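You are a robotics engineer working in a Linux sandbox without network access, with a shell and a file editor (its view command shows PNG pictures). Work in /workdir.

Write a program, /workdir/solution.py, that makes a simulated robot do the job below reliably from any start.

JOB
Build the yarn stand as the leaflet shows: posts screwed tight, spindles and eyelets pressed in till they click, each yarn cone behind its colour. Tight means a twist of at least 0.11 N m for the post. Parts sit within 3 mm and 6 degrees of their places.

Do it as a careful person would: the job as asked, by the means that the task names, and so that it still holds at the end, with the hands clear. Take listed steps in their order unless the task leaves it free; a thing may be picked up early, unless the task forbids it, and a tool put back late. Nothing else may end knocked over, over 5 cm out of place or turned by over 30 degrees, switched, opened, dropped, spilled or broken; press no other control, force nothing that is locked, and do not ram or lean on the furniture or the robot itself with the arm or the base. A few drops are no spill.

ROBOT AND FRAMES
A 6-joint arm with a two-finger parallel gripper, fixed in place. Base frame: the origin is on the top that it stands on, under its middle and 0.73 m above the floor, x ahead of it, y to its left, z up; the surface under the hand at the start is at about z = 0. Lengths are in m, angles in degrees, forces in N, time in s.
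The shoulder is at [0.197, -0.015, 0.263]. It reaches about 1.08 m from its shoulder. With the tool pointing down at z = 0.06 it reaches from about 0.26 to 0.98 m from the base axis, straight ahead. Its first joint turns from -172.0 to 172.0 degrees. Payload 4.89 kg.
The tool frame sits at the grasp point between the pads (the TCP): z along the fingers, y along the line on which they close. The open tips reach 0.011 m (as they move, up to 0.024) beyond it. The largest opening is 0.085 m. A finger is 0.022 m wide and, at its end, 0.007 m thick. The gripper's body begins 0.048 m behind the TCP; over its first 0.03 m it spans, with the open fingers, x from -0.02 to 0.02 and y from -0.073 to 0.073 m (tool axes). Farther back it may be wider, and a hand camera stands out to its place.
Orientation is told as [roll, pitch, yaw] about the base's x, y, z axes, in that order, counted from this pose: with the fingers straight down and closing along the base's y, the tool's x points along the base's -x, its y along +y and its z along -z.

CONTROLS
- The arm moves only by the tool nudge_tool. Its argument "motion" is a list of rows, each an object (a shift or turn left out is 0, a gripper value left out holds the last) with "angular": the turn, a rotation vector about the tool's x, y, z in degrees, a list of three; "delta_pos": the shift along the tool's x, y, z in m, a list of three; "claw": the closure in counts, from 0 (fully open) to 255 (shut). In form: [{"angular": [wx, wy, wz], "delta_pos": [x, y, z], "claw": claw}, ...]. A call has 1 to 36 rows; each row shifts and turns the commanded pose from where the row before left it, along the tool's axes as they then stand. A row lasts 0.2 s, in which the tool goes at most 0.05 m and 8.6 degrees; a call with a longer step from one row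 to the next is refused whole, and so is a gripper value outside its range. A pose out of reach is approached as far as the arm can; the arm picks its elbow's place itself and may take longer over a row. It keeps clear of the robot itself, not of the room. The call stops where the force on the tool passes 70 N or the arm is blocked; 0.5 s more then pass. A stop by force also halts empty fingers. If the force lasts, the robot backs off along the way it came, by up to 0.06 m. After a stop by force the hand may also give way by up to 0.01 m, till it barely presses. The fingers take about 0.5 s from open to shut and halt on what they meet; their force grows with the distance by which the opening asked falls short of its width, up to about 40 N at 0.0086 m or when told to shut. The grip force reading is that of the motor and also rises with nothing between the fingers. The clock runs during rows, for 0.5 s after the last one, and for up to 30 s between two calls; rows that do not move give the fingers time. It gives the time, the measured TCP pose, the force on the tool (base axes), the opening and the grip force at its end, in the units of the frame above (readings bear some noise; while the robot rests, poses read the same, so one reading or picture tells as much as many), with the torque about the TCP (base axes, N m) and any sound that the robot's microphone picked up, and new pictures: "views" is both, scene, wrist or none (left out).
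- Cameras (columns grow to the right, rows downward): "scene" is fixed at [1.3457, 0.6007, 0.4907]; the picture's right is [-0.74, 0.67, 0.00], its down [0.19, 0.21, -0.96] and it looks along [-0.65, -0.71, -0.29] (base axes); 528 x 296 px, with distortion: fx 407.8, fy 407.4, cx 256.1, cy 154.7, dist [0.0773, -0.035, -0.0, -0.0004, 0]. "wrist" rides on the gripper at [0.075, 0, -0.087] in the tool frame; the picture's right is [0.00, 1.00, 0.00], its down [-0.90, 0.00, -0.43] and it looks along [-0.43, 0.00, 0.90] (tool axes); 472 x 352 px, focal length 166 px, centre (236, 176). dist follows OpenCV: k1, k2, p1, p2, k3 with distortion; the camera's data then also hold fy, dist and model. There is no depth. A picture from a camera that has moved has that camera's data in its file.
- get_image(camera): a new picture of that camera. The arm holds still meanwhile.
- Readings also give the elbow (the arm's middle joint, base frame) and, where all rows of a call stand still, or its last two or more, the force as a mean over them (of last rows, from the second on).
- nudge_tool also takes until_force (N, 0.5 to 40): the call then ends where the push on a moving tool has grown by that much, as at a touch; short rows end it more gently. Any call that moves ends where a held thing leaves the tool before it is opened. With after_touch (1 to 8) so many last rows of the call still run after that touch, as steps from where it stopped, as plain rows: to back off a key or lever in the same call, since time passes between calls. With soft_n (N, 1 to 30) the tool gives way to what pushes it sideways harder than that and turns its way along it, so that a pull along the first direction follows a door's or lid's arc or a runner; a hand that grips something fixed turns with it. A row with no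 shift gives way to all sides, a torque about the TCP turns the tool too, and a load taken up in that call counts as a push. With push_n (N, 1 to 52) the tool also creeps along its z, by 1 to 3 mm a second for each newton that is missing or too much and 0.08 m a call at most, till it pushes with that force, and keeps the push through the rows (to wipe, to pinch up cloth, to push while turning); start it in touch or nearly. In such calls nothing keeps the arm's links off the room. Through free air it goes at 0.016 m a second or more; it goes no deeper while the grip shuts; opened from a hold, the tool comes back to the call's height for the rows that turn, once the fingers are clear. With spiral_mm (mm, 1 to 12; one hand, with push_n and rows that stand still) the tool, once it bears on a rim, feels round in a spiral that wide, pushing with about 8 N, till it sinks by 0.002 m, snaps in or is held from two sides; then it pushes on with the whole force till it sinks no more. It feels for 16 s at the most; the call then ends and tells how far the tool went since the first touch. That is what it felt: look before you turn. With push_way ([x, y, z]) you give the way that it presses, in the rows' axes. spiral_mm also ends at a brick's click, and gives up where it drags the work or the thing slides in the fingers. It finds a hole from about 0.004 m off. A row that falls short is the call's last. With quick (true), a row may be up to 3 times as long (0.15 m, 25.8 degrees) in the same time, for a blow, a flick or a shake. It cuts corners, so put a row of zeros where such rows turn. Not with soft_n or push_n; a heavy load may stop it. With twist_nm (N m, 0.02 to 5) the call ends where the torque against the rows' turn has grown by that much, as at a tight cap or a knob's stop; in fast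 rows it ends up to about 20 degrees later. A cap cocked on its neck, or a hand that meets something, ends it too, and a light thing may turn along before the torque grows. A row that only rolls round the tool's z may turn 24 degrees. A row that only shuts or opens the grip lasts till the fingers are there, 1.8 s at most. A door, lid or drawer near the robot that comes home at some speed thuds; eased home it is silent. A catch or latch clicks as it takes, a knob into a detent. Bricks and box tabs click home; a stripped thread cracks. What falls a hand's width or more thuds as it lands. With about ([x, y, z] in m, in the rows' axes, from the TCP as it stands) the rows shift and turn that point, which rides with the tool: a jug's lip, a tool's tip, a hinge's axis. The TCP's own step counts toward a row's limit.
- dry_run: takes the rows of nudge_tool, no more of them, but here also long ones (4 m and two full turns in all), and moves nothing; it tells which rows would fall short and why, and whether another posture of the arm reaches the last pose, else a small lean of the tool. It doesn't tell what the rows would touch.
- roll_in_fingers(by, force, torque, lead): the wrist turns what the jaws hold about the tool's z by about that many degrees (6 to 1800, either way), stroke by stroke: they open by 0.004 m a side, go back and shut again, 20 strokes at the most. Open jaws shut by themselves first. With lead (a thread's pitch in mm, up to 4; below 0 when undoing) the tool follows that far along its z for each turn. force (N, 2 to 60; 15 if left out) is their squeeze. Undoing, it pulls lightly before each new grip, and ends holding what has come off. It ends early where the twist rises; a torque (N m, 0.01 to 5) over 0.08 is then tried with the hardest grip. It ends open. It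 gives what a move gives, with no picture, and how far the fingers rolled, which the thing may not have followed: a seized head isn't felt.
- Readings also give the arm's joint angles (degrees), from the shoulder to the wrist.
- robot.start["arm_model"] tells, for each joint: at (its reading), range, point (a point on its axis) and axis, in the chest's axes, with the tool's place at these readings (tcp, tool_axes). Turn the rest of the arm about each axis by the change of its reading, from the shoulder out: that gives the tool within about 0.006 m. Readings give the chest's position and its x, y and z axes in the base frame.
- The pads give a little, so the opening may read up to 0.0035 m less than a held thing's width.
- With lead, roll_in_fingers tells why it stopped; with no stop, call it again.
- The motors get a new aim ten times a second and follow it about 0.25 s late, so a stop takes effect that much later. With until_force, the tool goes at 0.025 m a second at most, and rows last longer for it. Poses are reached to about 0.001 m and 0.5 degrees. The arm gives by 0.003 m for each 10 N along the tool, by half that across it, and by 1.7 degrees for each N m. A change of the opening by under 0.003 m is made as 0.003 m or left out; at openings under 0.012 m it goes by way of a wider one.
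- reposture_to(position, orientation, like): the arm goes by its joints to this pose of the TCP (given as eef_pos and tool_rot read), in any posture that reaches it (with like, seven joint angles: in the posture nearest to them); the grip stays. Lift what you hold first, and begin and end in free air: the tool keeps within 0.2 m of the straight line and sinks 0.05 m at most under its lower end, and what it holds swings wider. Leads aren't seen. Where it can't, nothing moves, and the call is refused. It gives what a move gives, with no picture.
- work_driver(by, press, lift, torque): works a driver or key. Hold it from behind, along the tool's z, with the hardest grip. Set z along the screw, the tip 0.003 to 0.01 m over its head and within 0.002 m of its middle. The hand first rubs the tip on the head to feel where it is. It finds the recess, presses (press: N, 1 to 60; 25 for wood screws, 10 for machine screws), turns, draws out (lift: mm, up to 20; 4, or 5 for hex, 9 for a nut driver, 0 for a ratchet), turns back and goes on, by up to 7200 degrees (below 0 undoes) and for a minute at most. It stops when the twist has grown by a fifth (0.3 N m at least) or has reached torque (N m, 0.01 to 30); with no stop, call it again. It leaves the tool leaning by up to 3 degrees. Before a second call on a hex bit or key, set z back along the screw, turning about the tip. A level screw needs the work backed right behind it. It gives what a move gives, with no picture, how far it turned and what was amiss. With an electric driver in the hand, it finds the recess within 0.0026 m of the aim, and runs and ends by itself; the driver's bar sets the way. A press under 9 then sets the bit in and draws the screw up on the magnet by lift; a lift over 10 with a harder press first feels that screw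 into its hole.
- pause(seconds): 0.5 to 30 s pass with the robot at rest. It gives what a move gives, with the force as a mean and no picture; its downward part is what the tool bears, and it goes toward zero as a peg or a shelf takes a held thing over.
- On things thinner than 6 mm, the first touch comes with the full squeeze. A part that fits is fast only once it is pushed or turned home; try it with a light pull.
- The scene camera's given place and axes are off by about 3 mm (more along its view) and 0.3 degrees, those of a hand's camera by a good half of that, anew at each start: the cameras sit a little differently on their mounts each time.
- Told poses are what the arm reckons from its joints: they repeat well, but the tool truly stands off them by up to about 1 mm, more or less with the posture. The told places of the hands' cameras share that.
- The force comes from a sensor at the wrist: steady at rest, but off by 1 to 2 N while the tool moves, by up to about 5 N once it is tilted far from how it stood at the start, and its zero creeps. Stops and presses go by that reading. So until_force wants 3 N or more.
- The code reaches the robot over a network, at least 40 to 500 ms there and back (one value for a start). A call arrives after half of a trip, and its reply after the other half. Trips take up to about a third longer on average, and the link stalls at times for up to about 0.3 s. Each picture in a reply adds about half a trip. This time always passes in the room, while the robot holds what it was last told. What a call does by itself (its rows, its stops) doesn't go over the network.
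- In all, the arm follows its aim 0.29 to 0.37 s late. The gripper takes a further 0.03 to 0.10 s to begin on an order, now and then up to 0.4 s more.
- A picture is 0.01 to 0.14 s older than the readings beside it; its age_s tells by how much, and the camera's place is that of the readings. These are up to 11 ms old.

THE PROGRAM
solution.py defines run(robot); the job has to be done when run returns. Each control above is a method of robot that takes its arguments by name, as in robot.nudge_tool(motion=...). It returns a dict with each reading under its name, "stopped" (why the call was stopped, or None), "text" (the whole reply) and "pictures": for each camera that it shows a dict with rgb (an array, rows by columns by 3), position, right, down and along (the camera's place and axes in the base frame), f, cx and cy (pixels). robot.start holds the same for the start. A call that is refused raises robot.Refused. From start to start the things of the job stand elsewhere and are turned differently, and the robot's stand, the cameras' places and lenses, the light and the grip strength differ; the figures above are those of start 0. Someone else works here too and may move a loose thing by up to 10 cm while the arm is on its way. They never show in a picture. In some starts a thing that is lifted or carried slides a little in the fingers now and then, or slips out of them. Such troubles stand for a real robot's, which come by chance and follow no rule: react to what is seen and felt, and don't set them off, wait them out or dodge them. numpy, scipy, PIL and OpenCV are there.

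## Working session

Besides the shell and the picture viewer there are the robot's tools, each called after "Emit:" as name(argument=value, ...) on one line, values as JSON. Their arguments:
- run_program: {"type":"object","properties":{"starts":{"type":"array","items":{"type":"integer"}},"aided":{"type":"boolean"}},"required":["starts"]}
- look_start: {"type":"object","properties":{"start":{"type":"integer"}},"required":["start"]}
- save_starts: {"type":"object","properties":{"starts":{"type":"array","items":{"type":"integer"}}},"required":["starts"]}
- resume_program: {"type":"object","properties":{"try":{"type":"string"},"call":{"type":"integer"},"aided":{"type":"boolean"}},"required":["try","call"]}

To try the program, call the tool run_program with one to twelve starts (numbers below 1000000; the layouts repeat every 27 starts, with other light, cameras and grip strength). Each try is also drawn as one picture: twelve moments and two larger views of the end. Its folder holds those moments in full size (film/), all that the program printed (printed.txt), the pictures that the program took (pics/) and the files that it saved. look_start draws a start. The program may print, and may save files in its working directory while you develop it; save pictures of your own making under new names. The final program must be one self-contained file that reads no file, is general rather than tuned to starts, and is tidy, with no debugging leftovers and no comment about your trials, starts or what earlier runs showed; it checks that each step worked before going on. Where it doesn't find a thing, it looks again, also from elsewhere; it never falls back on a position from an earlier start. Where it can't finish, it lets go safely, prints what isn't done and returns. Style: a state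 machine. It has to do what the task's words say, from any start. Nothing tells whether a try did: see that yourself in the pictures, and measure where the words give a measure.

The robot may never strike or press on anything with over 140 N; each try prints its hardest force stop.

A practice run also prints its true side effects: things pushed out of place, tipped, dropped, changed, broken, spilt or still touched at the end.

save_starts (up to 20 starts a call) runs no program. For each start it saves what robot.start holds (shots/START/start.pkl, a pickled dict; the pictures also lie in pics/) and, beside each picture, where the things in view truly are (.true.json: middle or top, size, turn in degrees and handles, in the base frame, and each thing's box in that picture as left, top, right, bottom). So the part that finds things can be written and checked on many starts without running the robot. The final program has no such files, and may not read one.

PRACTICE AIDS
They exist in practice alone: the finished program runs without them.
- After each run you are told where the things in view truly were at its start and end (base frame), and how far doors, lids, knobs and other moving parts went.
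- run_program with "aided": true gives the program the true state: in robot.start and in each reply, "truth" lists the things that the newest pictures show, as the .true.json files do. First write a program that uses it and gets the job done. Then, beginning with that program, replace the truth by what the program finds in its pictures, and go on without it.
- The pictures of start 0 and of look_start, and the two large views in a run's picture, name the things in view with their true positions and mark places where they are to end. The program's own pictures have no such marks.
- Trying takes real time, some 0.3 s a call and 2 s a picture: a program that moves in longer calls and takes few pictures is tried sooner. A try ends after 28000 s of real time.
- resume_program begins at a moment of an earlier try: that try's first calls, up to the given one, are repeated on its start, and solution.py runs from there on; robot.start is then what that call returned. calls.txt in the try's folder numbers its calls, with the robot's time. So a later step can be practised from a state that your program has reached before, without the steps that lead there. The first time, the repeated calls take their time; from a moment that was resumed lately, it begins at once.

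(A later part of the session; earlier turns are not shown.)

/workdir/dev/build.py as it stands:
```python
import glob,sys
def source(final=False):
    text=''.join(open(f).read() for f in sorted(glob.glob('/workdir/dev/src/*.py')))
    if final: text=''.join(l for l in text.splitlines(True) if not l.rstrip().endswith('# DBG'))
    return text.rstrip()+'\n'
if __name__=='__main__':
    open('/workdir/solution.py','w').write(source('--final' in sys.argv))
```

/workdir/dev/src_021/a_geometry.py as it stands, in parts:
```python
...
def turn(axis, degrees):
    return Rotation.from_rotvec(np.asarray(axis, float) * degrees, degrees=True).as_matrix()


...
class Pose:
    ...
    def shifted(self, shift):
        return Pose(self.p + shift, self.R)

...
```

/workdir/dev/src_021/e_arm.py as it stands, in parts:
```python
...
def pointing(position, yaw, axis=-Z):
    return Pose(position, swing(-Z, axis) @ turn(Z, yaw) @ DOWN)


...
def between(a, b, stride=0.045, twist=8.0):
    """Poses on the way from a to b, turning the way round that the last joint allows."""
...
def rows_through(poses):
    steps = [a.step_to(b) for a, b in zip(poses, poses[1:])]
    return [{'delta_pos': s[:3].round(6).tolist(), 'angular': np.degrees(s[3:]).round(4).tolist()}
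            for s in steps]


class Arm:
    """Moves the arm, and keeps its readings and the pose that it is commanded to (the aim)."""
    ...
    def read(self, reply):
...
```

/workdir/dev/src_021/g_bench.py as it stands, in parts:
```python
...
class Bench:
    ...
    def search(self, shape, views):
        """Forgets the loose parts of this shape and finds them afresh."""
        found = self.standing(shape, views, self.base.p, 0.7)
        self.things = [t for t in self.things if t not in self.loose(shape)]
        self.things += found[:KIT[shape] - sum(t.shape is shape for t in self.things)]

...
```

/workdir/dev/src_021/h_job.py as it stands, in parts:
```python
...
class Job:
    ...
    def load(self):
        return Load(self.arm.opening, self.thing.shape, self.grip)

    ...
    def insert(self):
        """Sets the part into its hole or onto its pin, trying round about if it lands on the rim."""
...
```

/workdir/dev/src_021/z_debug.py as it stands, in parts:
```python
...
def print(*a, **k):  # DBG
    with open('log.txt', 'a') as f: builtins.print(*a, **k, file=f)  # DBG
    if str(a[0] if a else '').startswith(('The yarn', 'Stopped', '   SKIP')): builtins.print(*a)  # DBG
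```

```bash
cd /workdir && ls runs/021_start13 runs/021_start13/film; ls runs/021_start13/pics | wc -l; ls runs/021_start13/pics | sed -n 195,215p; sed -n 520,560p runs/021_start13/log.txt | cut -c1-160; cat dev/show.py
```

```text
runs/021_start13:
calls.txt
film
film.png
log.txt
notes.pkl
pics
printed.txt
solution.py

runs/021_start13/film:
00_0s.png
01_104s.png
02_207s.png
03_414s.png
04_794s.png
05_1124s.png
06_1573s.png
07_2151s.png
08_2975s.png
09_3480s.png
10_4068s.png
11_4744s.png
1144
1214_wrist.json
1214_wrist.png
1216_wrist.json
1216_wrist.png
1218_wrist.json
1218_wrist.png
1220_wrist.json
1220_wrist.png
1222_wrist.json
1222_wrist.png
1224_wrist.json
1224_wrist.png
1226_wrist.json
1226_wrist.png
1228_wrist.json
1228_wrist.png
1230_wrist.json
1230_wrist.png
1232_wrist.json
1232_wrist.png
1234_wrist.json
   route 1+1 rows of 6, room 0.040 ends 0.012
   route 1+1 rows of 7, room 0.040 ends 0.012
   route 1+1 rows of 5, room 0.040 ends 0.012
   found cone holder 0.79(0.763 -0.073) 0.22(0.421 -0.342)X 0.17(0.644 -0.341)X 0.15(0.447 -0.339)X 0.10(0.576 -0.325)X
   grasp value 0.0240 tilt 0 op 0.043 roll 3 span 0.594
   route 1+5 rows of 12, room 0.040 ends 0.012
   grasp value 0.0240 tilt 0 op 0.043 roll 3 span 0.594
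   route 1+5 rows of 12, room 0.040 ends 0.012
   route 1+5 rows of 12, room 0.040 ends 0.012
   #113 refit cone holder q 0.78 [-0.2  -0.47 -0.67  0.   -0.    0.  ] err [ 0.64  0.4  -0.05]
1121.9 TAKE 
   #114 refit cone holder q 0.86 [ 0.08  0.03 -0.58 -0.   -0.    0.  ] err [ 0.72  0.4  -0.64]
   grasp miss [ 0.48 -0.8   1.08]
   gripped 0.0228 of 0.0230 26.9 [ 0.1  -0.25  1.46] [ 0.03  0.01 -0.01]
1131.5 CARRY 
   placing value 0.0223
   route 7+1 rows of 14, room 0.035 ends 0.012
   route 7+1 rows of 14, room 0.035 ends 0.012
   in hand 0.75 0.77 0.76 0
   #115 hand cone holder q 0.75 [-0.22 -0.12  0.25  0.01  0.17  0.  ] err [ 0.93 -0.74 -0.24]
   #115 base base q 0.92 [-0.1  -0.2  -0.    0.    0.   -0.01]  
1136.6 INSERT 
   in hand 0.75 0.76 0.00 0
   #116 hand cone holder q 0.75 [-0.2  -0.17  0.23  0.    0.15  0.  ] err [ 1.31 -0.55 -0.08]
   #116 base base q 0.91 [ 0.3   0.2  -0.    0.    0.    0.01]  
   line up [-0.61 -0.17]   line up [0.29 0.13]   line up [-0.01  0.23]
   probe [0. 0.] height 63.4 miss [0.09 0.53] [ 0.  -0.7  0.6]
1147.9 LOWER 
   lowered height -0.2 [ 0.  -0.3  1.6] [ 0.03 -0.03 -0.01]
1154.2 CHECK 
   #117 base base q 0.88 [-0.13 -0.03 -0.   -0.    0.   -0.01]  
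   #117 check cone holder q 0.77 [-0.04 -0.03  0.41 -0.33 -0.01  0.  ] err [ 1.13 -0.05  0.28]
1157.4 NEXT_STEP 
1157.4 FIND white yarn cone at +105 mm from the middle of the base
   grasp value 0.0222 tilt 0 op 0.060 roll -4 span 0.791
   route 3+2 rows of 17, room 0.027 ends 0.012
   grasp value 0.0222 tilt 0 op 0.060 roll -4 span 0.791
   route 3+2 rows of 17, room 0.027 ends 0.012
   route 3+2 rows of 17, room 0.027 ends 0.012
   #118 refit yarn cone q 0.76 [-1.62 -0.03 -0.09  0.    0.    0.  ] err [ 1.59 -0.38 -0.21]
1164.7 TAKE 
# usage: show.py run number[:label] ...   draws noted fits
from lib import *
import json
SHN={s.name:s for s in (POST,SPINDLE,HOLDER,CONE,EYELET,BAR,BASE)}
def runview(run,n,notes=None):
    notes=notes or ld(run+'/notes.pkl')
    f=sorted(glob.glob(run+'/pics/*_wrist.json'),key=lambda f:int(f.split('/')[-1].split('_')[0]))[n]; j=json.load(open(f))
    j['rgb']=cv2.imread(f.replace('.json','.png'))[:,:,::-1]
    ns=[x for x in notes['notes'] if x[0]==n]
    cam=Camera(); cam.gains=notes['gains']; cam.error=Pose().stepped((ns or notes['notes'][-1:])[0][7])
    v=View(j,ns[0][6] if ns else FULL_OPENING,cam); v.number=n; v.truth=ns[0][10] if ns else None
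    return v,ns
if __name__=='__main__':
    ims=[]
    for a in sys.argv[1:]:
        if a.startswith('runs'): run=a; continue
        n,_,lab=a.partition(':'); v,ns=runview(run,int(n))
        items=[(SHN[x[2]],Pose(x[3],x[4])) for x in ns if x[1].startswith(lab.replace('full','')) ]
        ims.append(draw(v,items,size=400,label=f'{run[5:]} {a}',crop=lab!='full' and bool(items)))
    cv2.imwrite('dev/v.png',tile(ims,4))
```

```bash
cd /workdir && python - <<'EOF'
import glob,json
fs=sorted(glob.glob('runs/021_start13/pics/*_wrist.json'),key=lambda f:int(f.split('/')[-1].split('_')[0]))
for n in (100,101,102,103,104):
    j=json.load(open(fs[n])); print(n,fs[n],{k:j[k] for k in ('position','right','down','along')})
EOF
python dev/show.py runs/021_start13 101:full 102:full 103:full 113:full
```

```text
100 runs/021_start13/pics/484_wrist.json {'position': [0.0653, -0.3505, 0.1379], 'right': [-0.4833, 0.8456, 0.2265], 'down': [0.7118, 0.2291, 0.664], 'along': [0.5097, 0.4822, -0.7127]}
101 runs/021_start13/pics/487_wrist.json {'position': [0.0719, -0.3343, 0.0921], 'right': [-0.4834, 0.8456, 0.2264], 'down': [0.7118, 0.2291, 0.6641], 'along': [0.5097, 0.4821, -0.7125]}
102 runs/021_start13/pics/497_wrist.json {'position': [0.5822, -0.0059, 0.1498], 'right': [-0.9846, -0.1747, 0.0058], 'down': [-0.1406, 0.7715, -0.6205], 'along': [0.1039, -0.6117, -0.7842]}
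103 runs/021_start13/pics/510_wrist.json {'position': [0.521, -0.0935, 0.1593], 'right': [0.6591, 0.4912, 0.5695], 'down': [0.2724, -0.8618, 0.4279], 'along': [0.701, -0.1269, -0.7018]}
104 runs/021_start13/pics/512_wrist.json {'position': [0.6521, -0.0581, 0.1762], 'right': [0.1853, -0.9827, -0.0038], 'down': [-0.8897, -0.1695, 0.4239], 'along': [-0.4172, -0.0752, -0.9057]}
```

View /workdir/dev/v.png

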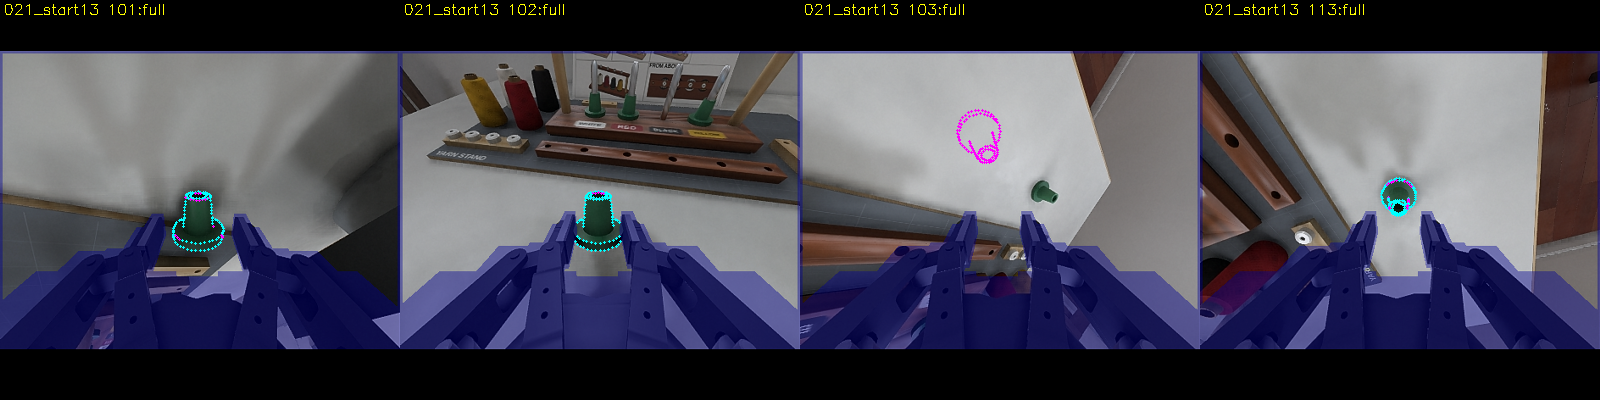

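```bash
cd /workdir && cat > solution.py <<'EOF'
def run(robot):
    s = robot.start
    for k in ('time', 'eef_pos', 'tool_rot', 'joint angles', 'elbow', 'stopped', 'wrist_force', 'opening'):
        print(k, s.get(k))
    print(s.get('arm_model'))
EOF
```

```text
(no output)
```

Emit:
resume_program(try="021_start13", call=449)

```text
start 13: the program ran to its end; ended at 1023 s after 0 calls; force stops 0; side effects: none; picture: runs/022_start13/film.png
truly, at the start (base frame, m): cone holder middle [0.244, -0.559, 0.019], turned 150.0 degrees; yarn cone middle [0.865, -0.392, 0.051], turned -180.0 degrees; cone holder middle [0.309, -0.434, 0.027], turned 172.0 degrees; yarn cone middle [0.78, -0.292, 0.051], turned -180.0 degrees; cone holder middle [0.384, -0.424, 0.027], turned -130.0 degrees; yarn cone middle [0.78, -0.392, 0.051], turned -180.0 degrees; cone holder middle [0.128, -0.261, 0.019], turned -54.0 degrees; yarn cone middle [0.865, -0.292, 0.051], turned -180.0 degrees; guide bar middle [0.535, -0.207, 0.015], turned -180.0 degrees; post middle [0.69, -0.437, 0.095], turned -180.0 degrees; post middle [0.62, -0.437, 0.095], turned -180.0 degrees; cone spindle middle [0.295, -0.222, 0.057], turned -180.0 degrees; cone spindle middle [0.295, -0.292, 0.057], turned -180.0 degrees; cone spindle middle [0.235, -0.222, 0.057], turned -180.0 degrees; cone spindle middle [0.235, -0.292, 0.057], turned -180.0 degrees; eyelet middle [0.885, -0.21, 0.02], turned -180.0 degrees
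truly, at the end (base frame, m): cone holder middle [0.577, -0.331, 0.049], turned -142.0 degrees; yarn cone middle [0.865, -0.392, 0.051], turned 180.0 degrees; cone holder middle [0.437, -0.331, 0.049], turned -152.0 degrees; yarn cone middle [0.78, -0.292, 0.051], turned 180.0 degrees; cone holder middle [0.646, -0.331, 0.049], turned -120.0 degrees; yarn cone middle [0.78, -0.392, 0.051], turned 180.0 degrees; cone holder middle [0.588, -0.057, 0.019], turned 75.0 degrees; yarn cone middle [0.865, -0.292, 0.051], turned 180.0 degrees; guide bar middle [0.535, -0.207, 0.015], turned 180.0 degrees; post middle [0.373, -0.332, 0.105], turned 165.0 degrees; post middle [0.709, -0.33, 0.105], turned -165.0 degrees; cone spindle middle [0.436, -0.331, 0.065], turned 140.0 degrees; cone spindle middle [0.646, -0.33, 0.065], turned -101.0 degrees; cone spindle middle [0.506, -0.331, 0.065], turned -169.0 degrees; cone spindle middle [0.576, -0.331, 0.065], turned -129.0 degrees; eyelet middle [0.885, -0.21, 0.02], turned 180.0 degrees
time 1022.9
eef_pos [0.5877, -0.0389, 0.0285]
tool_rot [0.7, 63.8, 100.7]
joint angles [4.7, 55.2, 0.0, 116.6, 182.1, 153.4, -101.9]
elbow [0.4069, 0.036, 0.505]
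stopped None
wrist_force [-2.0, 1.4, 1.8]
opening 0.0648
{'at': [-8.48, 6.11, 0.0, 103.71, 109.89, 89.93, -8.52], 'range': [[-170.0, 170.0], [-95.0, 112.0], [0.0, 0.0], [2.0, 164.0], [-66.0, 273.0], [-170.0, 170.0], [-175.0, 175.0]], 'point': [[0.06, 0.0, 0.0], [0.0804, 0.1365, 0.0], [0.0804, 0.1365, 0.0], [0.1057, 0.0003, 0.4226], [0.4705, -0.0541, 0.2898], [0.4892, 0.0715, 0.2898], [0.5883, 0.0568, 0.1899]], 'axis': [[0.0, 0.0, 1.0], [0.1475, 0.9891, 0.0], [0.0, 0.0, 0.0], [0.1475, 0.9891, 0.0], [-0.1475, -0.9891, 0.0], [-0.9891, 0.1475, -0.0014], [0.0015, 0.001, -1.0]], 'slides': [False, False, False, False, False, False, False], 'tcp': [0.5885, 0.057, 0.0479], 'tool_axes': [[-1.0, -0.0007, -0.0015], [-0.0007, 1.0, 0.001], [0.0015, 0.001, -1.0]]}
```

Emit:
resume_program(try="021_start13", call=450)

```text
start 13: the program ran to its end; ended at 1026 s after 0 calls; force stops 1, the hardest at 165 N; side effects: none; picture: runs/023_start13/film.png
truly, at the start (base frame, m): cone holder middle [0.244, -0.559, 0.019], turned 150.0 degrees; yarn cone middle [0.865, -0.392, 0.051], turned -180.0 degrees; cone holder middle [0.309, -0.434, 0.027], turned 172.0 degrees; yarn cone middle [0.78, -0.292, 0.051], turned -180.0 degrees; cone holder middle [0.384, -0.424, 0.027], turned -130.0 degrees; yarn cone middle [0.78, -0.392, 0.051], turned -180.0 degrees; cone holder middle [0.128, -0.261, 0.019], turned -54.0 degrees; yarn cone middle [0.865, -0.292, 0.051], turned -180.0 degrees; guide bar middle [0.535, -0.207, 0.015], turned -180.0 degrees; post middle [0.69, -0.437, 0.095], turned -180.0 degrees; post middle [0.62, -0.437, 0.095], turned -180.0 degrees; cone spindle middle [0.295, -0.222, 0.057], turned -180.0 degrees; cone spindle middle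 [0.295, -0.292, 0.057], turned -180.0 degrees; cone spindle middle [0.235, -0.222, 0.057], turned -180.0 degrees; cone spindle middle [0.235, -0.292, 0.057], turned -180.0 degrees; eyelet middle [0.885, -0.21, 0.02], turned -180.0 degrees
truly, at the end (base frame, m): cone holder middle [0.577, -0.331, 0.049], turned -142.0 degrees; yarn cone middle [0.865, -0.392, 0.051], turned 180.0 degrees; cone holder middle [0.437, -0.331, 0.049], turned -152.0 degrees; yarn cone middle [0.78, -0.292, 0.051], turned 180.0 degrees; cone holder middle [0.646, -0.331, 0.049], turned -120.0 degrees; yarn cone middle [0.78, -0.392, 0.051], turned 180.0 degrees; cone holder middle [0.611, -0.06, 0.019], turned 108.0 degrees; yarn cone middle [0.865, -0.292, 0.051], turned 180.0 degrees; guide bar middle [0.535, -0.207, 0.015], turned 180.0 degrees; post middle [0.373, -0.332, 0.105], turned 165.0 degrees; post middle [0.709, -0.33, 0.105], turned -165.0 degrees; cone spindle middle [0.436, -0.331, 0.065], turned 140.0 degrees; cone spindle middle [0.646, -0.33, 0.065], turned -101.0 degrees; cone spindle middle [0.506, -0.331, 0.065], turned -169.0 degrees; cone spindle middle [0.576, -0.331, 0.065], turned -129.0 degrees; eyelet middle [0.885, -0.21, 0.02], turned 180.0 degrees
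time 1025.7
eef_pos [0.6215, -0.0666, 0.0198]
tool_rot [-18.7, 67.1, 74.7]
joint angles [2.5, 59.1, 0.0, 108.4, 173.5, 158.2, -88.7]
elbow [0.4239, 0.023, 0.481]
stopped stopped in row 2: the force on the tool passed its limit at 165 N (the readings are from after the stop); the commanded pose is now the measured one
wrist_force [30.1, -11.2, 12.1]
opening 0.0832
{'at': [-8.48, 6.11, 0.0, 103.71, 109.89, 89.93, -8.52], 'range': [[-170.0, 170.0], [-95.0, 112.0], [0.0, 0.0], [2.0, 164.0], [-66.0, 273.0], [-170.0, 170.0], [-175.0, 175.0]], 'point': [[0.06, 0.0, 0.0], [0.0804, 0.1365, 0.0], [0.0804, 0.1365, 0.0], [0.1057, 0.0003, 0.4226], [0.4705, -0.0541, 0.2898], [0.4892, 0.0715, 0.2898], [0.5883, 0.0568, 0.1899]], 'axis': [[0.0, 0.0, 1.0], [0.1475, 0.9891, 0.0], [0.0, 0.0, 0.0], [0.1475, 0.9891, 0.0], [-0.1475, -0.9891, 0.0], [-0.9891, 0.1475, -0.0014], [0.0015, 0.001, -1.0]], 'slides': [False, False, False, False, False, False, False], 'tcp': [0.5885, 0.057, 0.0479], 'tool_axes': [[-1.0, -0.0007, -0.0015], [-0.0007, 1.0, 0.001], [0.0015, 0.001, -1.0]]}
```

```bash
cd /workdir && cat > solution.py <<'EOF'
def run(robot):
    s = robot.start
    print(s['text'][:900]); print(list(s))
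    for d in ([0,0,0],[0,0,-0.01],[0,0,0.01],[0,0,0.02],[0,0,0.04],[0.02,0,0],[0.018,0,-0.009],[0.036,0,-0.018]):
        r = robot.dry_run(motion=[{'delta_pos': d}])
        print(d, r['text'][:500].replace('\n',' | '))
EOF
```

```text
(no output)
```

Emit:
resume_program(try="021_start13", call=449)

```text
start 13: the program ran to its end; ended at 1026 s after 8 calls; force stops 0; side effects: none; picture: runs/024_start13/film.png
truly, at the start (base frame, m): cone holder middle [0.244, -0.559, 0.019], turned 150.0 degrees; yarn cone middle [0.865, -0.392, 0.051], turned -180.0 degrees; cone holder middle [0.309, -0.434, 0.027], turned 172.0 degrees; yarn cone middle [0.78, -0.292, 0.051], turned -180.0 degrees; cone holder middle [0.384, -0.424, 0.027], turned -130.0 degrees; yarn cone middle [0.78, -0.392, 0.051], turned -180.0 degrees; cone holder middle [0.128, -0.261, 0.019], turned -54.0 degrees; yarn cone middle [0.865, -0.292, 0.051], turned -180.0 degrees; guide bar middle [0.535, -0.207, 0.015], turned -180.0 degrees; post middle [0.69, -0.437, 0.095], turned -180.0 degrees; post middle [0.62, -0.437, 0.095], turned -180.0 degrees; cone spindle middle [0.295, -0.222, 0.057], turned -180.0 degrees; cone spindle middle [0.295, -0.292, 0.057], turned -180.0 degrees; cone spindle middle [0.235, -0.222, 0.057], turned -180.0 degrees; cone spindle middle [0.235, -0.292, 0.057], turned -180.0 degrees; eyelet middle [0.885, -0.21, 0.02], turned -180.0 degrees
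truly, at the end (base frame, m): cone holder middle [0.577, -0.331, 0.049], turned -142.0 degrees; yarn cone middle [0.865, -0.392, 0.051], turned 180.0 degrees; cone holder middle [0.437, -0.331, 0.049], turned -152.0 degrees; yarn cone middle [0.78, -0.292, 0.051], turned 180.0 degrees; cone holder middle [0.646, -0.331, 0.049], turned -120.0 degrees; yarn cone middle [0.78, -0.392, 0.051], turned 180.0 degrees; cone holder middle [0.588, -0.057, 0.019], turned 75.0 degrees; yarn cone middle [0.865, -0.292, 0.051], turned 180.0 degrees; guide bar middle [0.535, -0.207, 0.015], turned 180.0 degrees; post middle [0.373, -0.332, 0.105], turned 165.0 degrees; post middle [0.709, -0.33, 0.105], turned -165.0 degrees; cone spindle middle [0.436, -0.331, 0.065], turned 140.0 degrees; cone spindle middle [0.646, -0.33, 0.065], turned -101.0 degrees; cone spindle middle [0.506, -0.331, 0.065], turned -169.0 degrees; cone spindle middle [0.576, -0.331, 0.065], turned -129.0 degrees; eyelet middle [0.885, -0.21, 0.02], turned 180.0 degrees
time: 1022.9
eef_pos: [0.5877, -0.0389, 0.0285]
tool_rot: [0.7, 63.8, 100.7]
wrist_force: [-2.0, 1.4, 1.8]
ft_torque: [0.24, -0.1, 0.19]
opening: 0.0648
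grasp_force: 0.1
joint angles: [4.7, 55.2, 0.0, 116.6, 182.1, 153.4, -101.9]
elbow: [0.4069, 0.036, 0.505]
out of reach, approached as far as the arm can: row 2 (row 2: the arm would meet the robot's body; short by 0.012 m and 0.0 degrees)
joints allow a turn about the tool's z of: [140.0, -70.0]
chest position: [-0.0, -0.0002, 0.263]
chest axes: [[1.0, 0.0, 0.0], [0.0, 1.0, 0.0], [0.0, 0.0, 1.0]]
['stopped', 'text', 'time', 'eef_pos', 'tool_rot', 'wrist_force', 'ft_torque', 'opening', 'grasp_force', 'joint angles', 'elbow', 'out of reach, approached as far as the arm can', "joints allow a turn about the tool's z of", 'chest position', 'chest axes', 'pictures', 'arm_model']
[0, 0, 0] every row is in reach
[0, 0, -0.01] would fall short: row 1 (row 1: the arm would meet the robot's body; short by 0.01 m and 0.0 degrees; no clear posture reaches the last pose from here; it does with the tool turned by [1.0, -7.0, 13.0] degrees about the base axes)
[0, 0, 0.01] every row is in reach
[0, 0, 0.02] every row is in reach
[0, 0, 0.04] every row is in reach
[0.02, 0, 0] every row is in reach
[0.018, 0, -0.009] would fall short: row 1 (row 1: the arm would meet the robot's body; short by 0.02 m and 0.0 degrees; no clear posture reaches the last pose from here; it does with the tool turned by [1.0, -7.0, 13.0] degrees about the base axes)
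[0.036, 0, -0.018] would fall short: row 1 (row 1: the arm would meet the robot's body; short by 0.04 m and 0.0 degrees; no clear posture reaches the last pose from here; it does with the tool turned by [1.0, -7.0, 13.0] degrees about the base axes)
```

```bash
cd /workdir && cat > dev/selfprobe.py <<'EOF'


def run(robot):
    import re
    arm = Arm(robot); rng = np.random.default_rng(int(robot.start['eef_pos'][0] * 1e4)); out = []
    while len(out) < 260:
        r, b, z = rng.uniform(0.25, 0.9), rng.uniform(-70, 40), rng.choice([0.02, 0.05, 0.12, 0.2, 0.3])
        p = turn(Z, b) @ (r * X) + z * Z
        heading, yaw = rng.uniform(0, 360), rng.uniform(0, 360)
        poses = [pointing(p, yaw, turn(Z, heading) @ turn(Y, -lean) @ -Z) for lean in [0, 10] + list(np.arange(20, 74, 2.0))]
        if not all(map(reachable, poses[:10])): continue
        lead = between(arm.aim, poses[0].shifted(max(0.3 - z, 0) * Z), 0.3, 70)[-6:]
        rows = rows_through([arm.aim] + lead + poses)
        try:
            reply = robot.dry_run(motion=rows)
        except robot.Refused as e:
            continue
        out.append(([(q.p, q.R) for q in lead + poses], len(lead), reply['text']))
    pickle.dump(out, open('probe.pkl', 'wb'))
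EOF
python - <<'EOF'
import sys; sys.path.insert(0,'dev')
from build import source
open('solution.py','w').write(source()+open('dev/selfprobe.py').read())
EOF
sed -n 335,425p runs/021_start9/log.txt | cut -c1-150; cat runs/021_start9/log.txt | tail -4
```

```text
   gripped 0.0300 of 0.0300 38.1 [-0.1   0.3  -0.56] [-0.07 -0.17  0.  ]
 662.2 CARRY 
   placing value 0.0232
   route 7+1 rows of 13, room 0.040 ends 0.012
   route 7+1 rows of 13, room 0.040 ends 0.012
   in hand 0.66 0.68 0.69 0
   #87 hand guide bar q 0.66 [ 0.53 -0.27  0.28 -0.01  0.36 -0.2 ] err [-0.69 -0.38 -2.82]
   #87 base base q 0.64 [ 0.89  1.15 -0.    0.   -0.    0.09]  
 666.2 INSERT 
   in hand 0.65 0.68 0.69 0
   #88 hand guide bar q 0.65 [ 0.53 -0.12  0.32 -0.01  0.31 -0.14] err [ 0.06 -0.98 -2.37]
   #88 base base q 0.72 [-0.07 -0.32 -0.   -0.    0.   -0.27]  
   line up [-0.2  -0.47]   line up [-0.2  -0.47]   line up [0.2  0.93]
   probe [0. 0.] height -1.0 miss [-0.4   0.03] [ 0.   1.3 -1. ]
 675.0 LOWER 
   lowered height -1.8 [0.5 0.9 1.8] [-0.06  0.1   0.05]
 676.1 CHECK 
   #89 base base q 0.81 [ 0.04  0.15 -0.   -0.    0.    0.15]  
   #89 check guide bar q 0.70 [ 0.02 -0.66  0.11 -0.23 -0.52 -0.02] err [ 0.46 -0.66  0.08]
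 678.5 NEXT_STEP 
 678.5 FIND eyelet at +105 mm from the middle of the base
   grasp value 0.0141 tilt 0 op 0.042 roll 6 span 0.610
   route 2+5 rows of 11, room 0.038 ends 0.012
   route 2+5 rows of 11, room 0.038 ends 0.012
   #90 refit eyelet q 0.63 [ 0.87  1.73 -0.01  0.    0.    0.  ] err [-120.19   -0.15   -0.33]
 684.0 TAKE 
   #91 refit eyelet q 0.72 [0.55 0.27 0.02 0.   0.   0.  ] err [-119.58   -0.2    -0.31]
   grasp miss [ 0.08  0.4  -0.39]
   gripped 0.0207 of 0.0220 38.1 [-0.43  0.5  -0.22] [-0.08 -0.12  0.  ]
 690.1 CARRY 
   placing value 0.0069
   route 6+1 rows of 10, room 0.036 ends 0.012
   route 6+1 rows of 10, room 0.036 ends 0.012
   in hand 0.66 0.70 0.70 0
   #92 hand eyelet q 0.66 [ 0.09  0.03  0.15 -0.01 -0.01 -0.  ] err [-240.88 -119.95  264.2 ]
   #92 base base q 0.74 [-1.46  0.14 -0.    0.   -0.    0.05]  
   #92 built in guide bar q 0.57 [ 1.03 -0.72 -0.02 -0.   -0.   -0.27] err [-0.05 -0.56 -0.05]
 693.4 INSERT 
   in hand 0.74 0.75 0.75 0
   #93 hand eyelet q 0.74 [ 0.1   0.05  0.06 -0.    0.   -0.  ] err [-241.78 -120.09  185.07]
   #93 base base q 0.78 [ 0.38  0.02 -0.   -0.    0.   -0.01]  
   #93 built in guide bar q 0.71 [-0.48  0.14  0.07 -0.   -0.    0.14] err [-0.14 -0.4   0.02]
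   line up [ 0.11 -0.48]   line up [-0.69  0.26]   line up [-0.06 -0.58]
   probe [0. 0.] height 0.3 miss [-0.16 -0.44] [0.3 0.9 0.5]
 700.8 PRESS 
   press 4.0 z 0.9 [-1.8  2.1  9.1] False
   press 6.5 z 0.9 [-2.9  2.6 13.3] False
   press 9.0 z 0.8 [-2.7  1.9 19.2] False
   press 11.5 z 0.8 [-3.6  2.5 23.7] False
   press 14.0 z 0.0 [-4.3  3.1 26.9] False
   press 16.5 z -0.4 [-5.1  3.6 31.7] False
   press 19.0 z -0.5 [-4.1  5.8 36.3] False
   press 21.5 z -0.5 [-4.9  6.6 40.7] False
   press 24.0 z -0.5 [-6.5  7.8 47.3] False
 712.3 CHECK 
   #94 base base q 0.74 [-0.08 -0.44 -0.   -0.    0.   -0.07]  
   #94 check eyelet q 0.70 [-0.29 -0.64  1.82  0.1  -0.19  0.  ] err [-241.55 -121.33  166.56]
 715.2 TAMP 
   press 4.0 z -0.1 [-1.9  1.1  9.1] False
   press 6.5 z -0.1 [-3.   2.1 13.4] False
   press 9.0 z -0.1 [-4.5  3.  19.7] False
   press 11.5 z -0.1 [-3.2  1.8 23.7] False
   press 14.0 z -0.2 [-3.6  2.3 27.7] False
   press 16.5 z -0.2 [-5.3  3.4 34. ] False
   press 19.0 z -0.2 [-6.1  3.7 38.4] False
   press 21.5 z -0.2 [-7.2  4.8 44.8] False
   press 24.0 z -0.2 [-8.6  5.4 49.1] False
 733.1 CHECK 
   #95 base base q 0.74 [ 0.77 -0.32  0.   -0.    0.   -0.01]  
   #95 check eyelet q 0.63 [-0.44 -0.74  1.92  0.17 -0.36 -0.  ] err [-240.96 -121.78  166.67]
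 733.1 TAMP 
   press 4.0 z 0.0 [-0.2 -0.2  8.2] False
   press 6.5 z 0.0 [-3.1  2.1 13.1] False
   press 9.0 z 0.0 [-2.4  1.  18.5] False
   ! 740.5 None stopped in row 1: the force on the tool passed its limit at 70 N (the readings are from after the stop); the commanded pose is now the
   press 11.5 z -0.3 [-1.   0.6  3.4] False
 743.6 CHECK 
   #96 base base q 0.74 [-0.15  0.03  0.    0.   -0.    0.05]  
   #96 check eyelet q 0.60 [ 0.11  0.26  2.62 -0.22 -0.1  -0.  ] err [-240.52 -120.59  167.37]
 743.6 NEXT_STEP 
 743.6 FIND eyelet at +35 mm from the middle of the base
   grasp value 0.0145 tilt 0 op 0.042 roll -42 span 0.651
   route 1+5 rows of 8, room 0.034 ends 0.012
   route 1+5 rows of 8, room 0.034 ends 0.012
   #97 refit eyelet q 0.76 [ 0.89  1.12 -0.02  0.    0.    0.  ] err [-79.45  -0.58  -0.53]
 747.7 TAKE 
   #98 refit eyelet q 0.60 [0.11 0.29 0.03 0.   0.   0.  ] err [-79.45  -0.27  -0.5 ]
   grasp miss [ 0.45 -0.43 -0.6 ]
   gripped 0.0203 of 0.0220 38.8 [ 0.24  0.2  -0.17] [ 0.03 -0.01  0.02]
 754.0 CARRY 
   placing value 0.0075
No click was heard from the eyelet at +35 mm from the middle of the base.
No click was heard from the eyelet at -35 mm from the middle of the base.
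No click was heard from the eyelet at -105 mm from the middle of the base.
   route 1+1 rows of 2, room 0.040 ends 0.012
```

Emit:
run_program(starts=[1,3,9,13], aided=true)

```text
start 1: the program ran to its end; ended at 17 s after 260 calls; force stops 0; side effects: none; picture: runs/025_start1/film.png
truly, at the start (base frame, m): cone holder middle [0.398, -0.115, 0.027], turned 112.0 degrees; yarn cone middle [0.965, -0.342, 0.051], turned -180.0 degrees; cone holder middle [0.227, -0.378, 0.019], turned -134.0 degrees; yarn cone middle [0.88, -0.242, 0.051], turned -180.0 degrees; cone holder middle [0.312, -0.532, 0.019], turned 88.0 degrees; yarn cone middle [0.88, -0.342, 0.051], turned -180.0 degrees; cone holder middle [0.33, -0.328, 0.027], turned -109.0 degrees; yarn cone middle [0.965, -0.242, 0.051], turned -180.0 degrees; guide bar middle [0.635, -0.157, 0.015], turned -180.0 degrees; post middle [0.79, -0.387, 0.095], turned -180.0 degrees; post middle [0.72, -0.387, 0.095], turned -180.0 degrees; cone spindle middle [0.395, -0.172, 0.057], turned -180.0 degrees; cone spindle middle [0.395, -0.242, 0.057], turned -180.0 degrees; cone spindle middle [0.335, -0.172, 0.057], turned -180.0 degrees; cone spindle middle [0.335, -0.242, 0.057], turned -180.0 degrees; eyelet middle [0.985, -0.16, 0.02], turned -180.0 degrees
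truly, at the end (base frame, m): cone holder middle [0.398, -0.115, 0.027], turned 112.0 degrees; yarn cone middle [0.965, -0.342, 0.051], turned -180.0 degrees; cone holder middle [0.227, -0.378, 0.019], turned -134.0 degrees; yarn cone middle [0.88, -0.242, 0.051], turned -180.0 degrees; cone holder middle [0.312, -0.532, 0.019], turned 88.0 degrees; yarn cone middle [0.88, -0.342, 0.051], turned -180.0 degrees; cone holder middle [0.33, -0.328, 0.027], turned -109.0 degrees; yarn cone middle [0.965, -0.242, 0.051], turned -180.0 degrees; guide bar middle [0.635, -0.157, 0.015], turned -180.0 degrees; post middle [0.79, -0.387, 0.095], turned -180.0 degrees; post middle [0.72, -0.387, 0.095], turned -180.0 degrees; cone spindle middle [0.395, -0.172, 0.057], turned -180.0 degrees; cone spindle middle [0.395, -0.242, 0.057], turned -180.0 degrees; cone spindle middle [0.335, -0.172, 0.057], turned -180.0 degrees; cone spindle middle [0.335, -0.242, 0.057], turned -180.0 degrees; eyelet middle [0.985, -0.16, 0.02], turned -180.0 degrees

start 3: the program ran to its end; ended at 58 s after 260 calls; force stops 0; side effects: none; picture: runs/025_start3/film.png
truly, at the start (base frame, m): cone holder middle [0.238, -0.416, 0.019], turned -124.0 degrees; yarn cone middle [0.965, -0.392, 0.051], turned 180.0 degrees; cone holder middle [0.482, -0.137, 0.019], turned 2.0 degrees; yarn cone middle [0.88, -0.292, 0.051], turned 180.0 degrees; cone holder middle [0.377, -0.551, 0.019], turned 106.0 degrees; yarn cone middle [0.88, -0.392, 0.051], turned 180.0 degrees; cone holder middle [0.385, -0.467, 0.027], turned -177.0 degrees; yarn cone middle [0.965, -0.292, 0.051], turned 180.0 degrees; guide bar middle [0.635, -0.207, 0.015], turned 180.0 degrees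; post middle [0.79, -0.437, 0.095], turned 180.0 degrees; post middle [0.72, -0.437, 0.095], turned 180.0 degrees; cone spindle middle [0.395, -0.222, 0.057], turned 180.0 degrees; cone spindle middle [0.395, -0.292, 0.057], turned 180.0 degrees; cone spindle middle [0.335, -0.222, 0.057], turned 180.0 degrees; cone spindle middle [0.335, -0.292, 0.057], turned 180.0 degrees; eyelet middle [0.985, -0.21, 0.02], turned 180.0 degrees
truly, at the end (base frame, m): cone holder middle [0.238, -0.416, 0.019], turned -124.0 degrees; yarn cone middle [0.965, -0.392, 0.051], turned 180.0 degrees; cone holder middle [0.482, -0.137, 0.019], turned 2.0 degrees; yarn cone middle [0.88, -0.292, 0.051], turned 180.0 degrees; cone holder middle [0.377, -0.551, 0.019], turned 106.0 degrees; yarn cone middle [0.88, -0.392, 0.051], turned 180.0 degrees; cone holder middle [0.385, -0.467, 0.027], turned -177.0 degrees; yarn cone middle [0.965, -0.292, 0.051], turned 180.0 degrees; guide bar middle [0.635, -0.207, 0.015], turned 180.0 degrees; post middle [0.79, -0.437, 0.095], turned 180.0 degrees; post middle [0.72, -0.437, 0.095], turned 180.0 degrees; cone spindle middle [0.395, -0.222, 0.057], turned 180.0 degrees; cone spindle middle [0.395, -0.292, 0.057], turned 180.0 degrees; cone spindle middle [0.335, -0.222, 0.057], turned 180.0 degrees; cone spindle middle [0.335, -0.292, 0.057], turned 180.0 degrees; eyelet middle [0.985, -0.21, 0.02], turned 180.0 degrees

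start 9: the program ran to its end; ended at 32 s after 260 calls; force stops 0; side effects: none; picture: runs/025_start9/film.png
truly, at the start (base frame, m): cone holder middle [0.286, -0.381, 0.027], turned -164.0 degrees; yarn cone middle [0.865, -0.342, 0.051], turned -180.0 degrees; cone holder middle [0.102, -0.246, 0.019], turned 67.0 degrees; yarn cone middle [0.78, -0.242, 0.051], turned -180.0 degrees; cone holder middle [0.564, -0.406, 0.027], turned 6.0 degrees; yarn cone middle [0.78, -0.342, 0.051], turned -180.0 degrees; cone holder middle [0.24, -0.491, 0.019], turned -97.0 degrees; yarn cone middle [0.865, -0.242, 0.051], turned -180.0 degrees; guide bar middle [0.513, -0.143, 0.015], turned -12.0 degrees; post middle [0.69, -0.387, 0.095], turned -180.0 degrees; post middle [0.62, -0.387, 0.095], turned -180.0 degrees; cone spindle middle [0.295, -0.172, 0.057], turned -180.0 degrees; cone spindle middle [0.295, -0.242, 0.057], turned -180.0 degrees; cone spindle middle [0.235, -0.172, 0.057], turned -180.0 degrees; cone spindle middle [0.235, -0.242, 0.057], turned -180.0 degrees; eyelet middle [0.885, -0.16, 0.02], turned -180.0 degrees
truly, at the end (base frame, m): cone holder middle [0.286, -0.381, 0.027], turned -164.0 degrees; yarn cone middle [0.865, -0.342, 0.051], turned -180.0 degrees; cone holder middle [0.102, -0.246, 0.019], turned 67.0 degrees; yarn cone middle [0.78, -0.242, 0.051], turned -180.0 degrees; cone holder middle [0.564, -0.406, 0.027], turned 6.0 degrees; yarn cone middle [0.78, -0.342, 0.051], turned -180.0 degrees; cone holder middle [0.24, -0.491, 0.019], turned -97.0 degrees; yarn cone middle [0.865, -0.242, 0.051], turned -180.0 degrees; guide bar middle [0.513, -0.143, 0.015], turned -12.0 degrees; post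 middle [0.69, -0.387, 0.095], turned -180.0 degrees; post middle [0.62, -0.387, 0.095], turned -180.0 degrees; cone spindle middle [0.295, -0.172, 0.057], turned -180.0 degrees; cone spindle middle [0.295, -0.242, 0.057], turned -180.0 degrees; cone spindle middle [0.235, -0.172, 0.057], turned -180.0 degrees; cone spindle middle [0.235, -0.242, 0.057], turned -180.0 degrees; eyelet middle [0.885, -0.16, 0.02], turned -180.0 degrees

start 13: the program ran to its end; ended at 114 s after 260 calls; force stops 0; side effects: none; picture: runs/025_start13/film.png
truly, at the start (base frame, m): cone holder middle [0.244, -0.559, 0.019], turned 150.0 degrees; yarn cone middle [0.865, -0.392, 0.051], turned -180.0 degrees; cone holder middle [0.309, -0.434, 0.027], turned 172.0 degrees; yarn cone middle [0.78, -0.292, 0.051], turned -180.0 degrees; cone holder middle [0.384, -0.424, 0.027], turned -130.0 degrees; yarn cone middle [0.78, -0.392, 0.051], turned -180.0 degrees; cone holder middle [0.128, -0.261, 0.019], turned -54.0 degrees; yarn cone middle [0.865, -0.292, 0.051], turned -180.0 degrees; guide bar middle [0.535, -0.207, 0.015], turned -180.0 degrees; post middle [0.69, -0.437, 0.095], turned -180.0 degrees; post middle [0.62, -0.437, 0.095], turned -180.0 degrees; cone spindle middle [0.295, -0.222, 0.057], turned -180.0 degrees; cone spindle middle [0.295, -0.292, 0.057], turned -180.0 degrees; cone spindle middle [0.235, -0.222, 0.057], turned -180.0 degrees; cone spindle middle [0.235, -0.292, 0.057], turned -180.0 degrees; eyelet middle [0.885, -0.21, 0.02], turned -180.0 degrees
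truly, at the end (base frame, m): cone holder middle [0.244, -0.559, 0.019], turned 150.0 degrees; yarn cone middle [0.865, -0.392, 0.051], turned -180.0 degrees; cone holder middle [0.309, -0.434, 0.027], turned 172.0 degrees; yarn cone middle [0.78, -0.292, 0.051], turned -180.0 degrees; cone holder middle [0.384, -0.424, 0.027], turned -130.0 degrees; yarn cone middle [0.78, -0.392, 0.051], turned -180.0 degrees; cone holder middle [0.128, -0.261, 0.019], turned -54.0 degrees; yarn cone middle [0.865, -0.292, 0.051], turned -180.0 degrees; guide bar middle [0.535, -0.207, 0.015], turned -180.0 degrees; post middle [0.69, -0.437, 0.095], turned -180.0 degrees; post middle [0.62, -0.437, 0.095], turned -180.0 degrees; cone spindle middle [0.295, -0.222, 0.057], turned -180.0 degrees; cone spindle middle [0.295, -0.292, 0.057], turned -180.0 degrees; cone spindle middle [0.235, -0.222, 0.057], turned -180.0 degrees; cone spindle middle [0.235, -0.292, 0.057], turned -180.0 degrees; eyelet middle [0.885, -0.21, 0.02], turned -180.0 degrees
```

```bash
cd /workdir && python dev/build.py && for s in 0 1 4 17 9 22 23 3 5 13 16 24; do echo "== $s: snaps $(grep -c 'snap' runs/021_start$s/log.txt) noclick $(grep -c 'No click' runs/021_start$s/log.txt)"; grep -E "shades" runs/021_start$s/log.txt | cut -c1-150; done; python - <<'EOF'
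import pickle
for s in (9,22,23,0):
    n=pickle.load(open(f'runs/021_start{s}/notes.pkl','rb'))['notes']
    last=None
    for x in n:
        for t in x[10] or []:
            if t['name'].endswith('guide bar'):
                d=(round(t['centre'][0],2),round(t['centre'][1],2),round(t['centre'][2],3),{k:v for k,v in t.items() if 'tilt' in k or 'turn' in k or 'yaw' in k})
                if str(d)!=last and x[2]=='guide bar' and x[1]!='hand': print(s,x[0],x[1],d)
                last=str(d)
EOF
```

```text
== 0: snaps 4 noclick 0
   shades [0.22 0.2 ] [0.22 0.2 ]
   shades [0.33 0.29] [0.22 0.2 ]
== 1: snaps 4 noclick 0
   shades [0.27 0.26] [0.27 0.26]
   shades [0.58 0.53 0.64] [0.27 0.26]
   shades [0.24 0.28 0.27] [0.27 0.26]
== 4: snaps 4 noclick 0
   shades [0.21 0.2 ] [0.21 0.2 ]
   shades [0.73 0.72] [0.21 0.2 ]
   shades [0.24 0.25] [0.21 0.2 ]
== 17: snaps 4 noclick 0
   shades [0.25 0.23] [0.25 0.23]
   shades [0.78 0.69] [0.25 0.23]
   shades [0.29 0.29] [0.25 0.23]
== 9: snaps 0 noclick 4
   shades [0.27 0.24] [0.27 0.24]
   shades [0.34 0.31] [0.27 0.24]
   shades [0.28 0.27] [0.27 0.24]
   shades [0.5  0.48] [0.27 0.24]
== 22: snaps 4 noclick 0
   shades [0.21 0.22] [0.21 0.22]
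   shades [0.26 0.24] [0.21 0.22]
   shades [0.73 0.74 0.62] [0.21 0.22]
   shades [0.35 0.31] [0.21 0.22]
   shades [0.31 0.31 0.28] [0.21 0.22]
   shades [0.28 0.23] [0.21 0.22]
== 23: snaps 4 noclick 0
   shades [0.16 0.17] [0.16 0.17]
   shades [0.44 0.6  0.44] [0.16 0.17]
   shades [0.27 0.26] [0.16 0.17]
   shades [0.19 0.19] [0.16 0.17]
   shades [0.43 0.72] [0.16 0.17]
   shades [0.26 0.23] [0.16 0.17]
== 3: snaps 8 noclick 0
   shades [0.22 0.22] [0.22 0.22]
== 5: snaps 7 noclick 0
   shades [0.39 0.35 0.3 ] [0.39 0.35 0.3 ]
== 13: snaps 7 noclick 0
   shades [0.25 0.26] [0.25 0.26]
== 16: snaps 8 noclick 0
   shades [0.27 0.25] [0.27 0.25]
== 24: snaps 8 noclick 0
   shades [0.26 0.23] [0.26 0.23]
9 79 refit (0.54, 0.04, 0.007, {'yaw': -18.0, 'tilt': 180})
22 41 refit (0.64, -0.17, 0.015, {'yaw': -179.0, 'tilt': 180})
22 50 refit (0.54, 0.04, 0.007, {'yaw': -18.0, 'tilt': 0})
22 59 refit (0.59, -0.1, 0.014, {'yaw': -10.0, 'tilt': 8})
22 69 refit (0.59, -0.12, 0.015, {'yaw': -10.0, 'tilt': 0})
23 37 refit (0.54, -0.07, 0.007, {'yaw': -162.0, 'tilt': 180})
23 41 refit (0.54, -0.07, 0.007, {'yaw': 18.0, 'tilt': 0})
23 62 refit (0.49, -0.22, 0.015, {'yaw': 1.0, 'tilt': 180})
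23 66 refit (0.54, -0.07, 0.007, {'yaw': 18.0, 'tilt': 180})
23 71 refit (0.55, -0.07, 0.007, {'yaw': -162.0, 'tilt': 0})
0 25 refit (0.54, -0.07, 0.007, {'yaw': -162.0, 'tilt': 0})
0 33 refit (0.55, -0.07, 0.007, {'yaw': -161.0, 'tilt': 0})
```

```bash
cd /workdir && python - <<'EOF'
import pickle,re,collections,glob
c=collections.Counter()
for f in glob.glob('runs/025_start*/probe.pkl'):
    for poses,n,text in pickle.load(open(f,'rb')):
        m=re.search(r'\(row (\d+): ([^;]*);',text)
        c[m.group(2) if m else text[:30]]+=1
        if m and c[m.group(2)]<3: print(n,text[:420])
print(c)
EOF
sed -n 1,60p dev/src/b_shapes.py | grep -n -A22 "BODY_BOXES\b" | head -5; grep -n -B2 -A12 "^BODY_BOXES" dev/src/*.py; cat dev/lib.py | head -30
```

```text
1 would fall short: row 27, 28, 29, 30 (row 27: the arm would meet the robot's body; short by 0.0 m and 4.0 degrees; no clear posture reaches the last pose from here; it does with the tool turned by [14.0, -2.0, 5.0] degrees about the base axes)
2 would fall short: row 23, 24, 25, 26, 27, 28, 29, 30, 31 (row 23: joint 3 at its end (1 is at the shoulder); short by 0.003 m and 4.0 degrees; no clear posture reaches the last pose from here)
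2 would fall short: row 23, 24, 25, 26, 27, 28, 29, 30, 31 (row 23: joint 3 at its end (1 is at the shoulder); short by 0.003 m and 4.0 degrees; no clear posture reaches the last pose from here)
2 would fall short: row 16, 17, 18, 19, 20, 21, 22, 23, 24, 25, 26, 27, 28, 29, 30, 31 (row 16: the arm would meet the robot's body; short by 0.0 m and 3.0 degrees; no clear posture reaches the last pose from here; it does with the tool turned by [-8.0, 11.0, 7.0] degrees about the base axes)
4 would fall short: row 32, 33 (row 32: joint 6 at its end (1 is at the shoulder); short by 0.002 m and 4.0 degrees; another posture of the arm reaches the last pose)
1 would fall short: row 29, 30 (row 29: joint 6 at its end (1 is at the shoulder); short by 0.003 m and 4.0 degrees; another posture of the arm reaches the last pose)
3 would fall short: row 27, 28, 29, 30, 31, 32 (row 27: joint 3, 6 at its end (1 is at the shoulder); short by 0.002 m and 3.0 degrees; no clear posture reaches the last pose from here; it does with the tool turned by [20.0, -22.0, 4.0] degrees about the base axes)
2 would fall short: row 29, 30, 31 (row 29: joint 4 at its end (1 is at the shoulder); short by 0.002 m and 4.0 degrees; another posture of the arm reaches the last pose)
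Counter({'every row is in reach': 763, "the arm would meet the robot's body": 158, 'joint 3 at its end (1 is at the shoulder)': 100, 'joint 6 at its end (1 is at the shoulder)': 17, 'joint 3, 6 at its end (1 is at the shoulder)': 1, 'joint 4 at its end (1 is at the shoulder)': 1})
dev/src/b_shapes.py-151-
dev/src/b_shapes.py-152-
dev/src/b_shapes.py:153:BODY_BOXES = [((-0.020, -0.040, -0.100), (0.020, 0.040, -0.048)),        # the palm
dev/src/b_shapes.py-154-              ((-0.030, -0.030, -0.130), (0.030, 0.030, -0.098)),
dev/src/b_shapes.py-155-              ((-0.038, -0.016, -0.130), (0.038, 0.016, -0.098)),
dev/src/b_shapes.py-156-              ((-0.052, -0.018, -0.116), (-0.028, 0.018, -0.079)),
dev/src/b_shapes.py-157-              ((0.030, -0.012, -0.126), (0.075, 0.012, -0.100)),        # the camera and its bracket
dev/src/b_shapes.py-158-              ((0.068, -0.030, -0.116), (0.101, 0.030, -0.080))]
dev/src/b_shapes.py-159-
dev/src/b_shapes.py-160-
dev/src/b_shapes.py-161-def finger_boxes(opening):
dev/src/b_shapes.py-162-    """Boxes in the tool frame that cover the fingers and their links, the tips first."""
dev/src/b_shapes.py-163-    tip, inner = tip_reach(opening), opening / 2
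dev/src/b_shapes.py-164-    boxes = []
dev/src/b_shapes.py-165-    for half, near, far, z0, z1 in ((0.011, inner, inner + 0.008, tip - 0.020, tip),
import sys,pickle,time,glob
sys.path.insert(0,'/workdir/dev')
import build
open('/tmp/sol.py','w').write(build.source())
sys.path.insert(0,'/tmp')
from sol import *
from builtins import print
import builtins, sol; sol.print=lambda *a,**k: builtins.print(*a,**k) if VERBOSE else None
VERBOSE=False
from geo import grid as tile
def ld(f): return pickle.load(open(f,'rb'))
def mkview(f,cam):
    d=ld(f); return View(d['pic'],d['op'],cam)
def draw(view,items,size=440,label='',crop=True,others=()):
    ms=[EdgeMatch(view,s,p,others,1.5) for s,p in items]
    px=np.concatenate([view.project(p(m.points)) for m,(s,p) in zip(ms,items)]+[np.zeros((0,2))])
    if crop and len(px): lo=px.min(0)-6;hi=px.max(0)+6
    else: lo=np.zeros(2);hi=view.size*1.0
    s=size/max(hi-lo);c=(lo+hi)/2
    M=np.array([[s,0,size/2-s*c[0]],[0,s,size/2-s*c[1]]])
    im=cv2.warpAffine(np.clip(view.rgb*(0.6+0.4*view.free[...,None])+np.array([0,0,60])*(1-view.free[...,None]),0,255)[:,:,::-1].astype(np.uint8),M,(size,size),flags=cv2.INTER_CUBIC)
    good=np.concatenate([(m.weights>0.5)&(abs(m.offsets)<0.8) for m in ms]+[np.zeros(0,bool)])
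    for u,g in zip(px,good): cv2.circle(im,tuple(np.round((u-c)*s+size/2).astype(int)),1,(255,255,0) if g else (255,0,255),-1)
    cv2.putText(im,label,(3,14),0,0.5,(0,255,255),1)
    return im
np.set_printoptions(precision=4,suppress=True,linewidth=170)
cals=ld('/workdir/dev/cals.pkl')
def calcam(s):
    cam=Camera(); cam.gains=cals[s][0]; cam.error=Pose().stepped(cals[s][1]); return cam,Pose(cals[s][2],cals[s][3])
SH={'post':POST,'cone spindle':SPINDLE,'cone holder':HOLDER,'yarn cone':CONE,'eyelet':EYELET}
```

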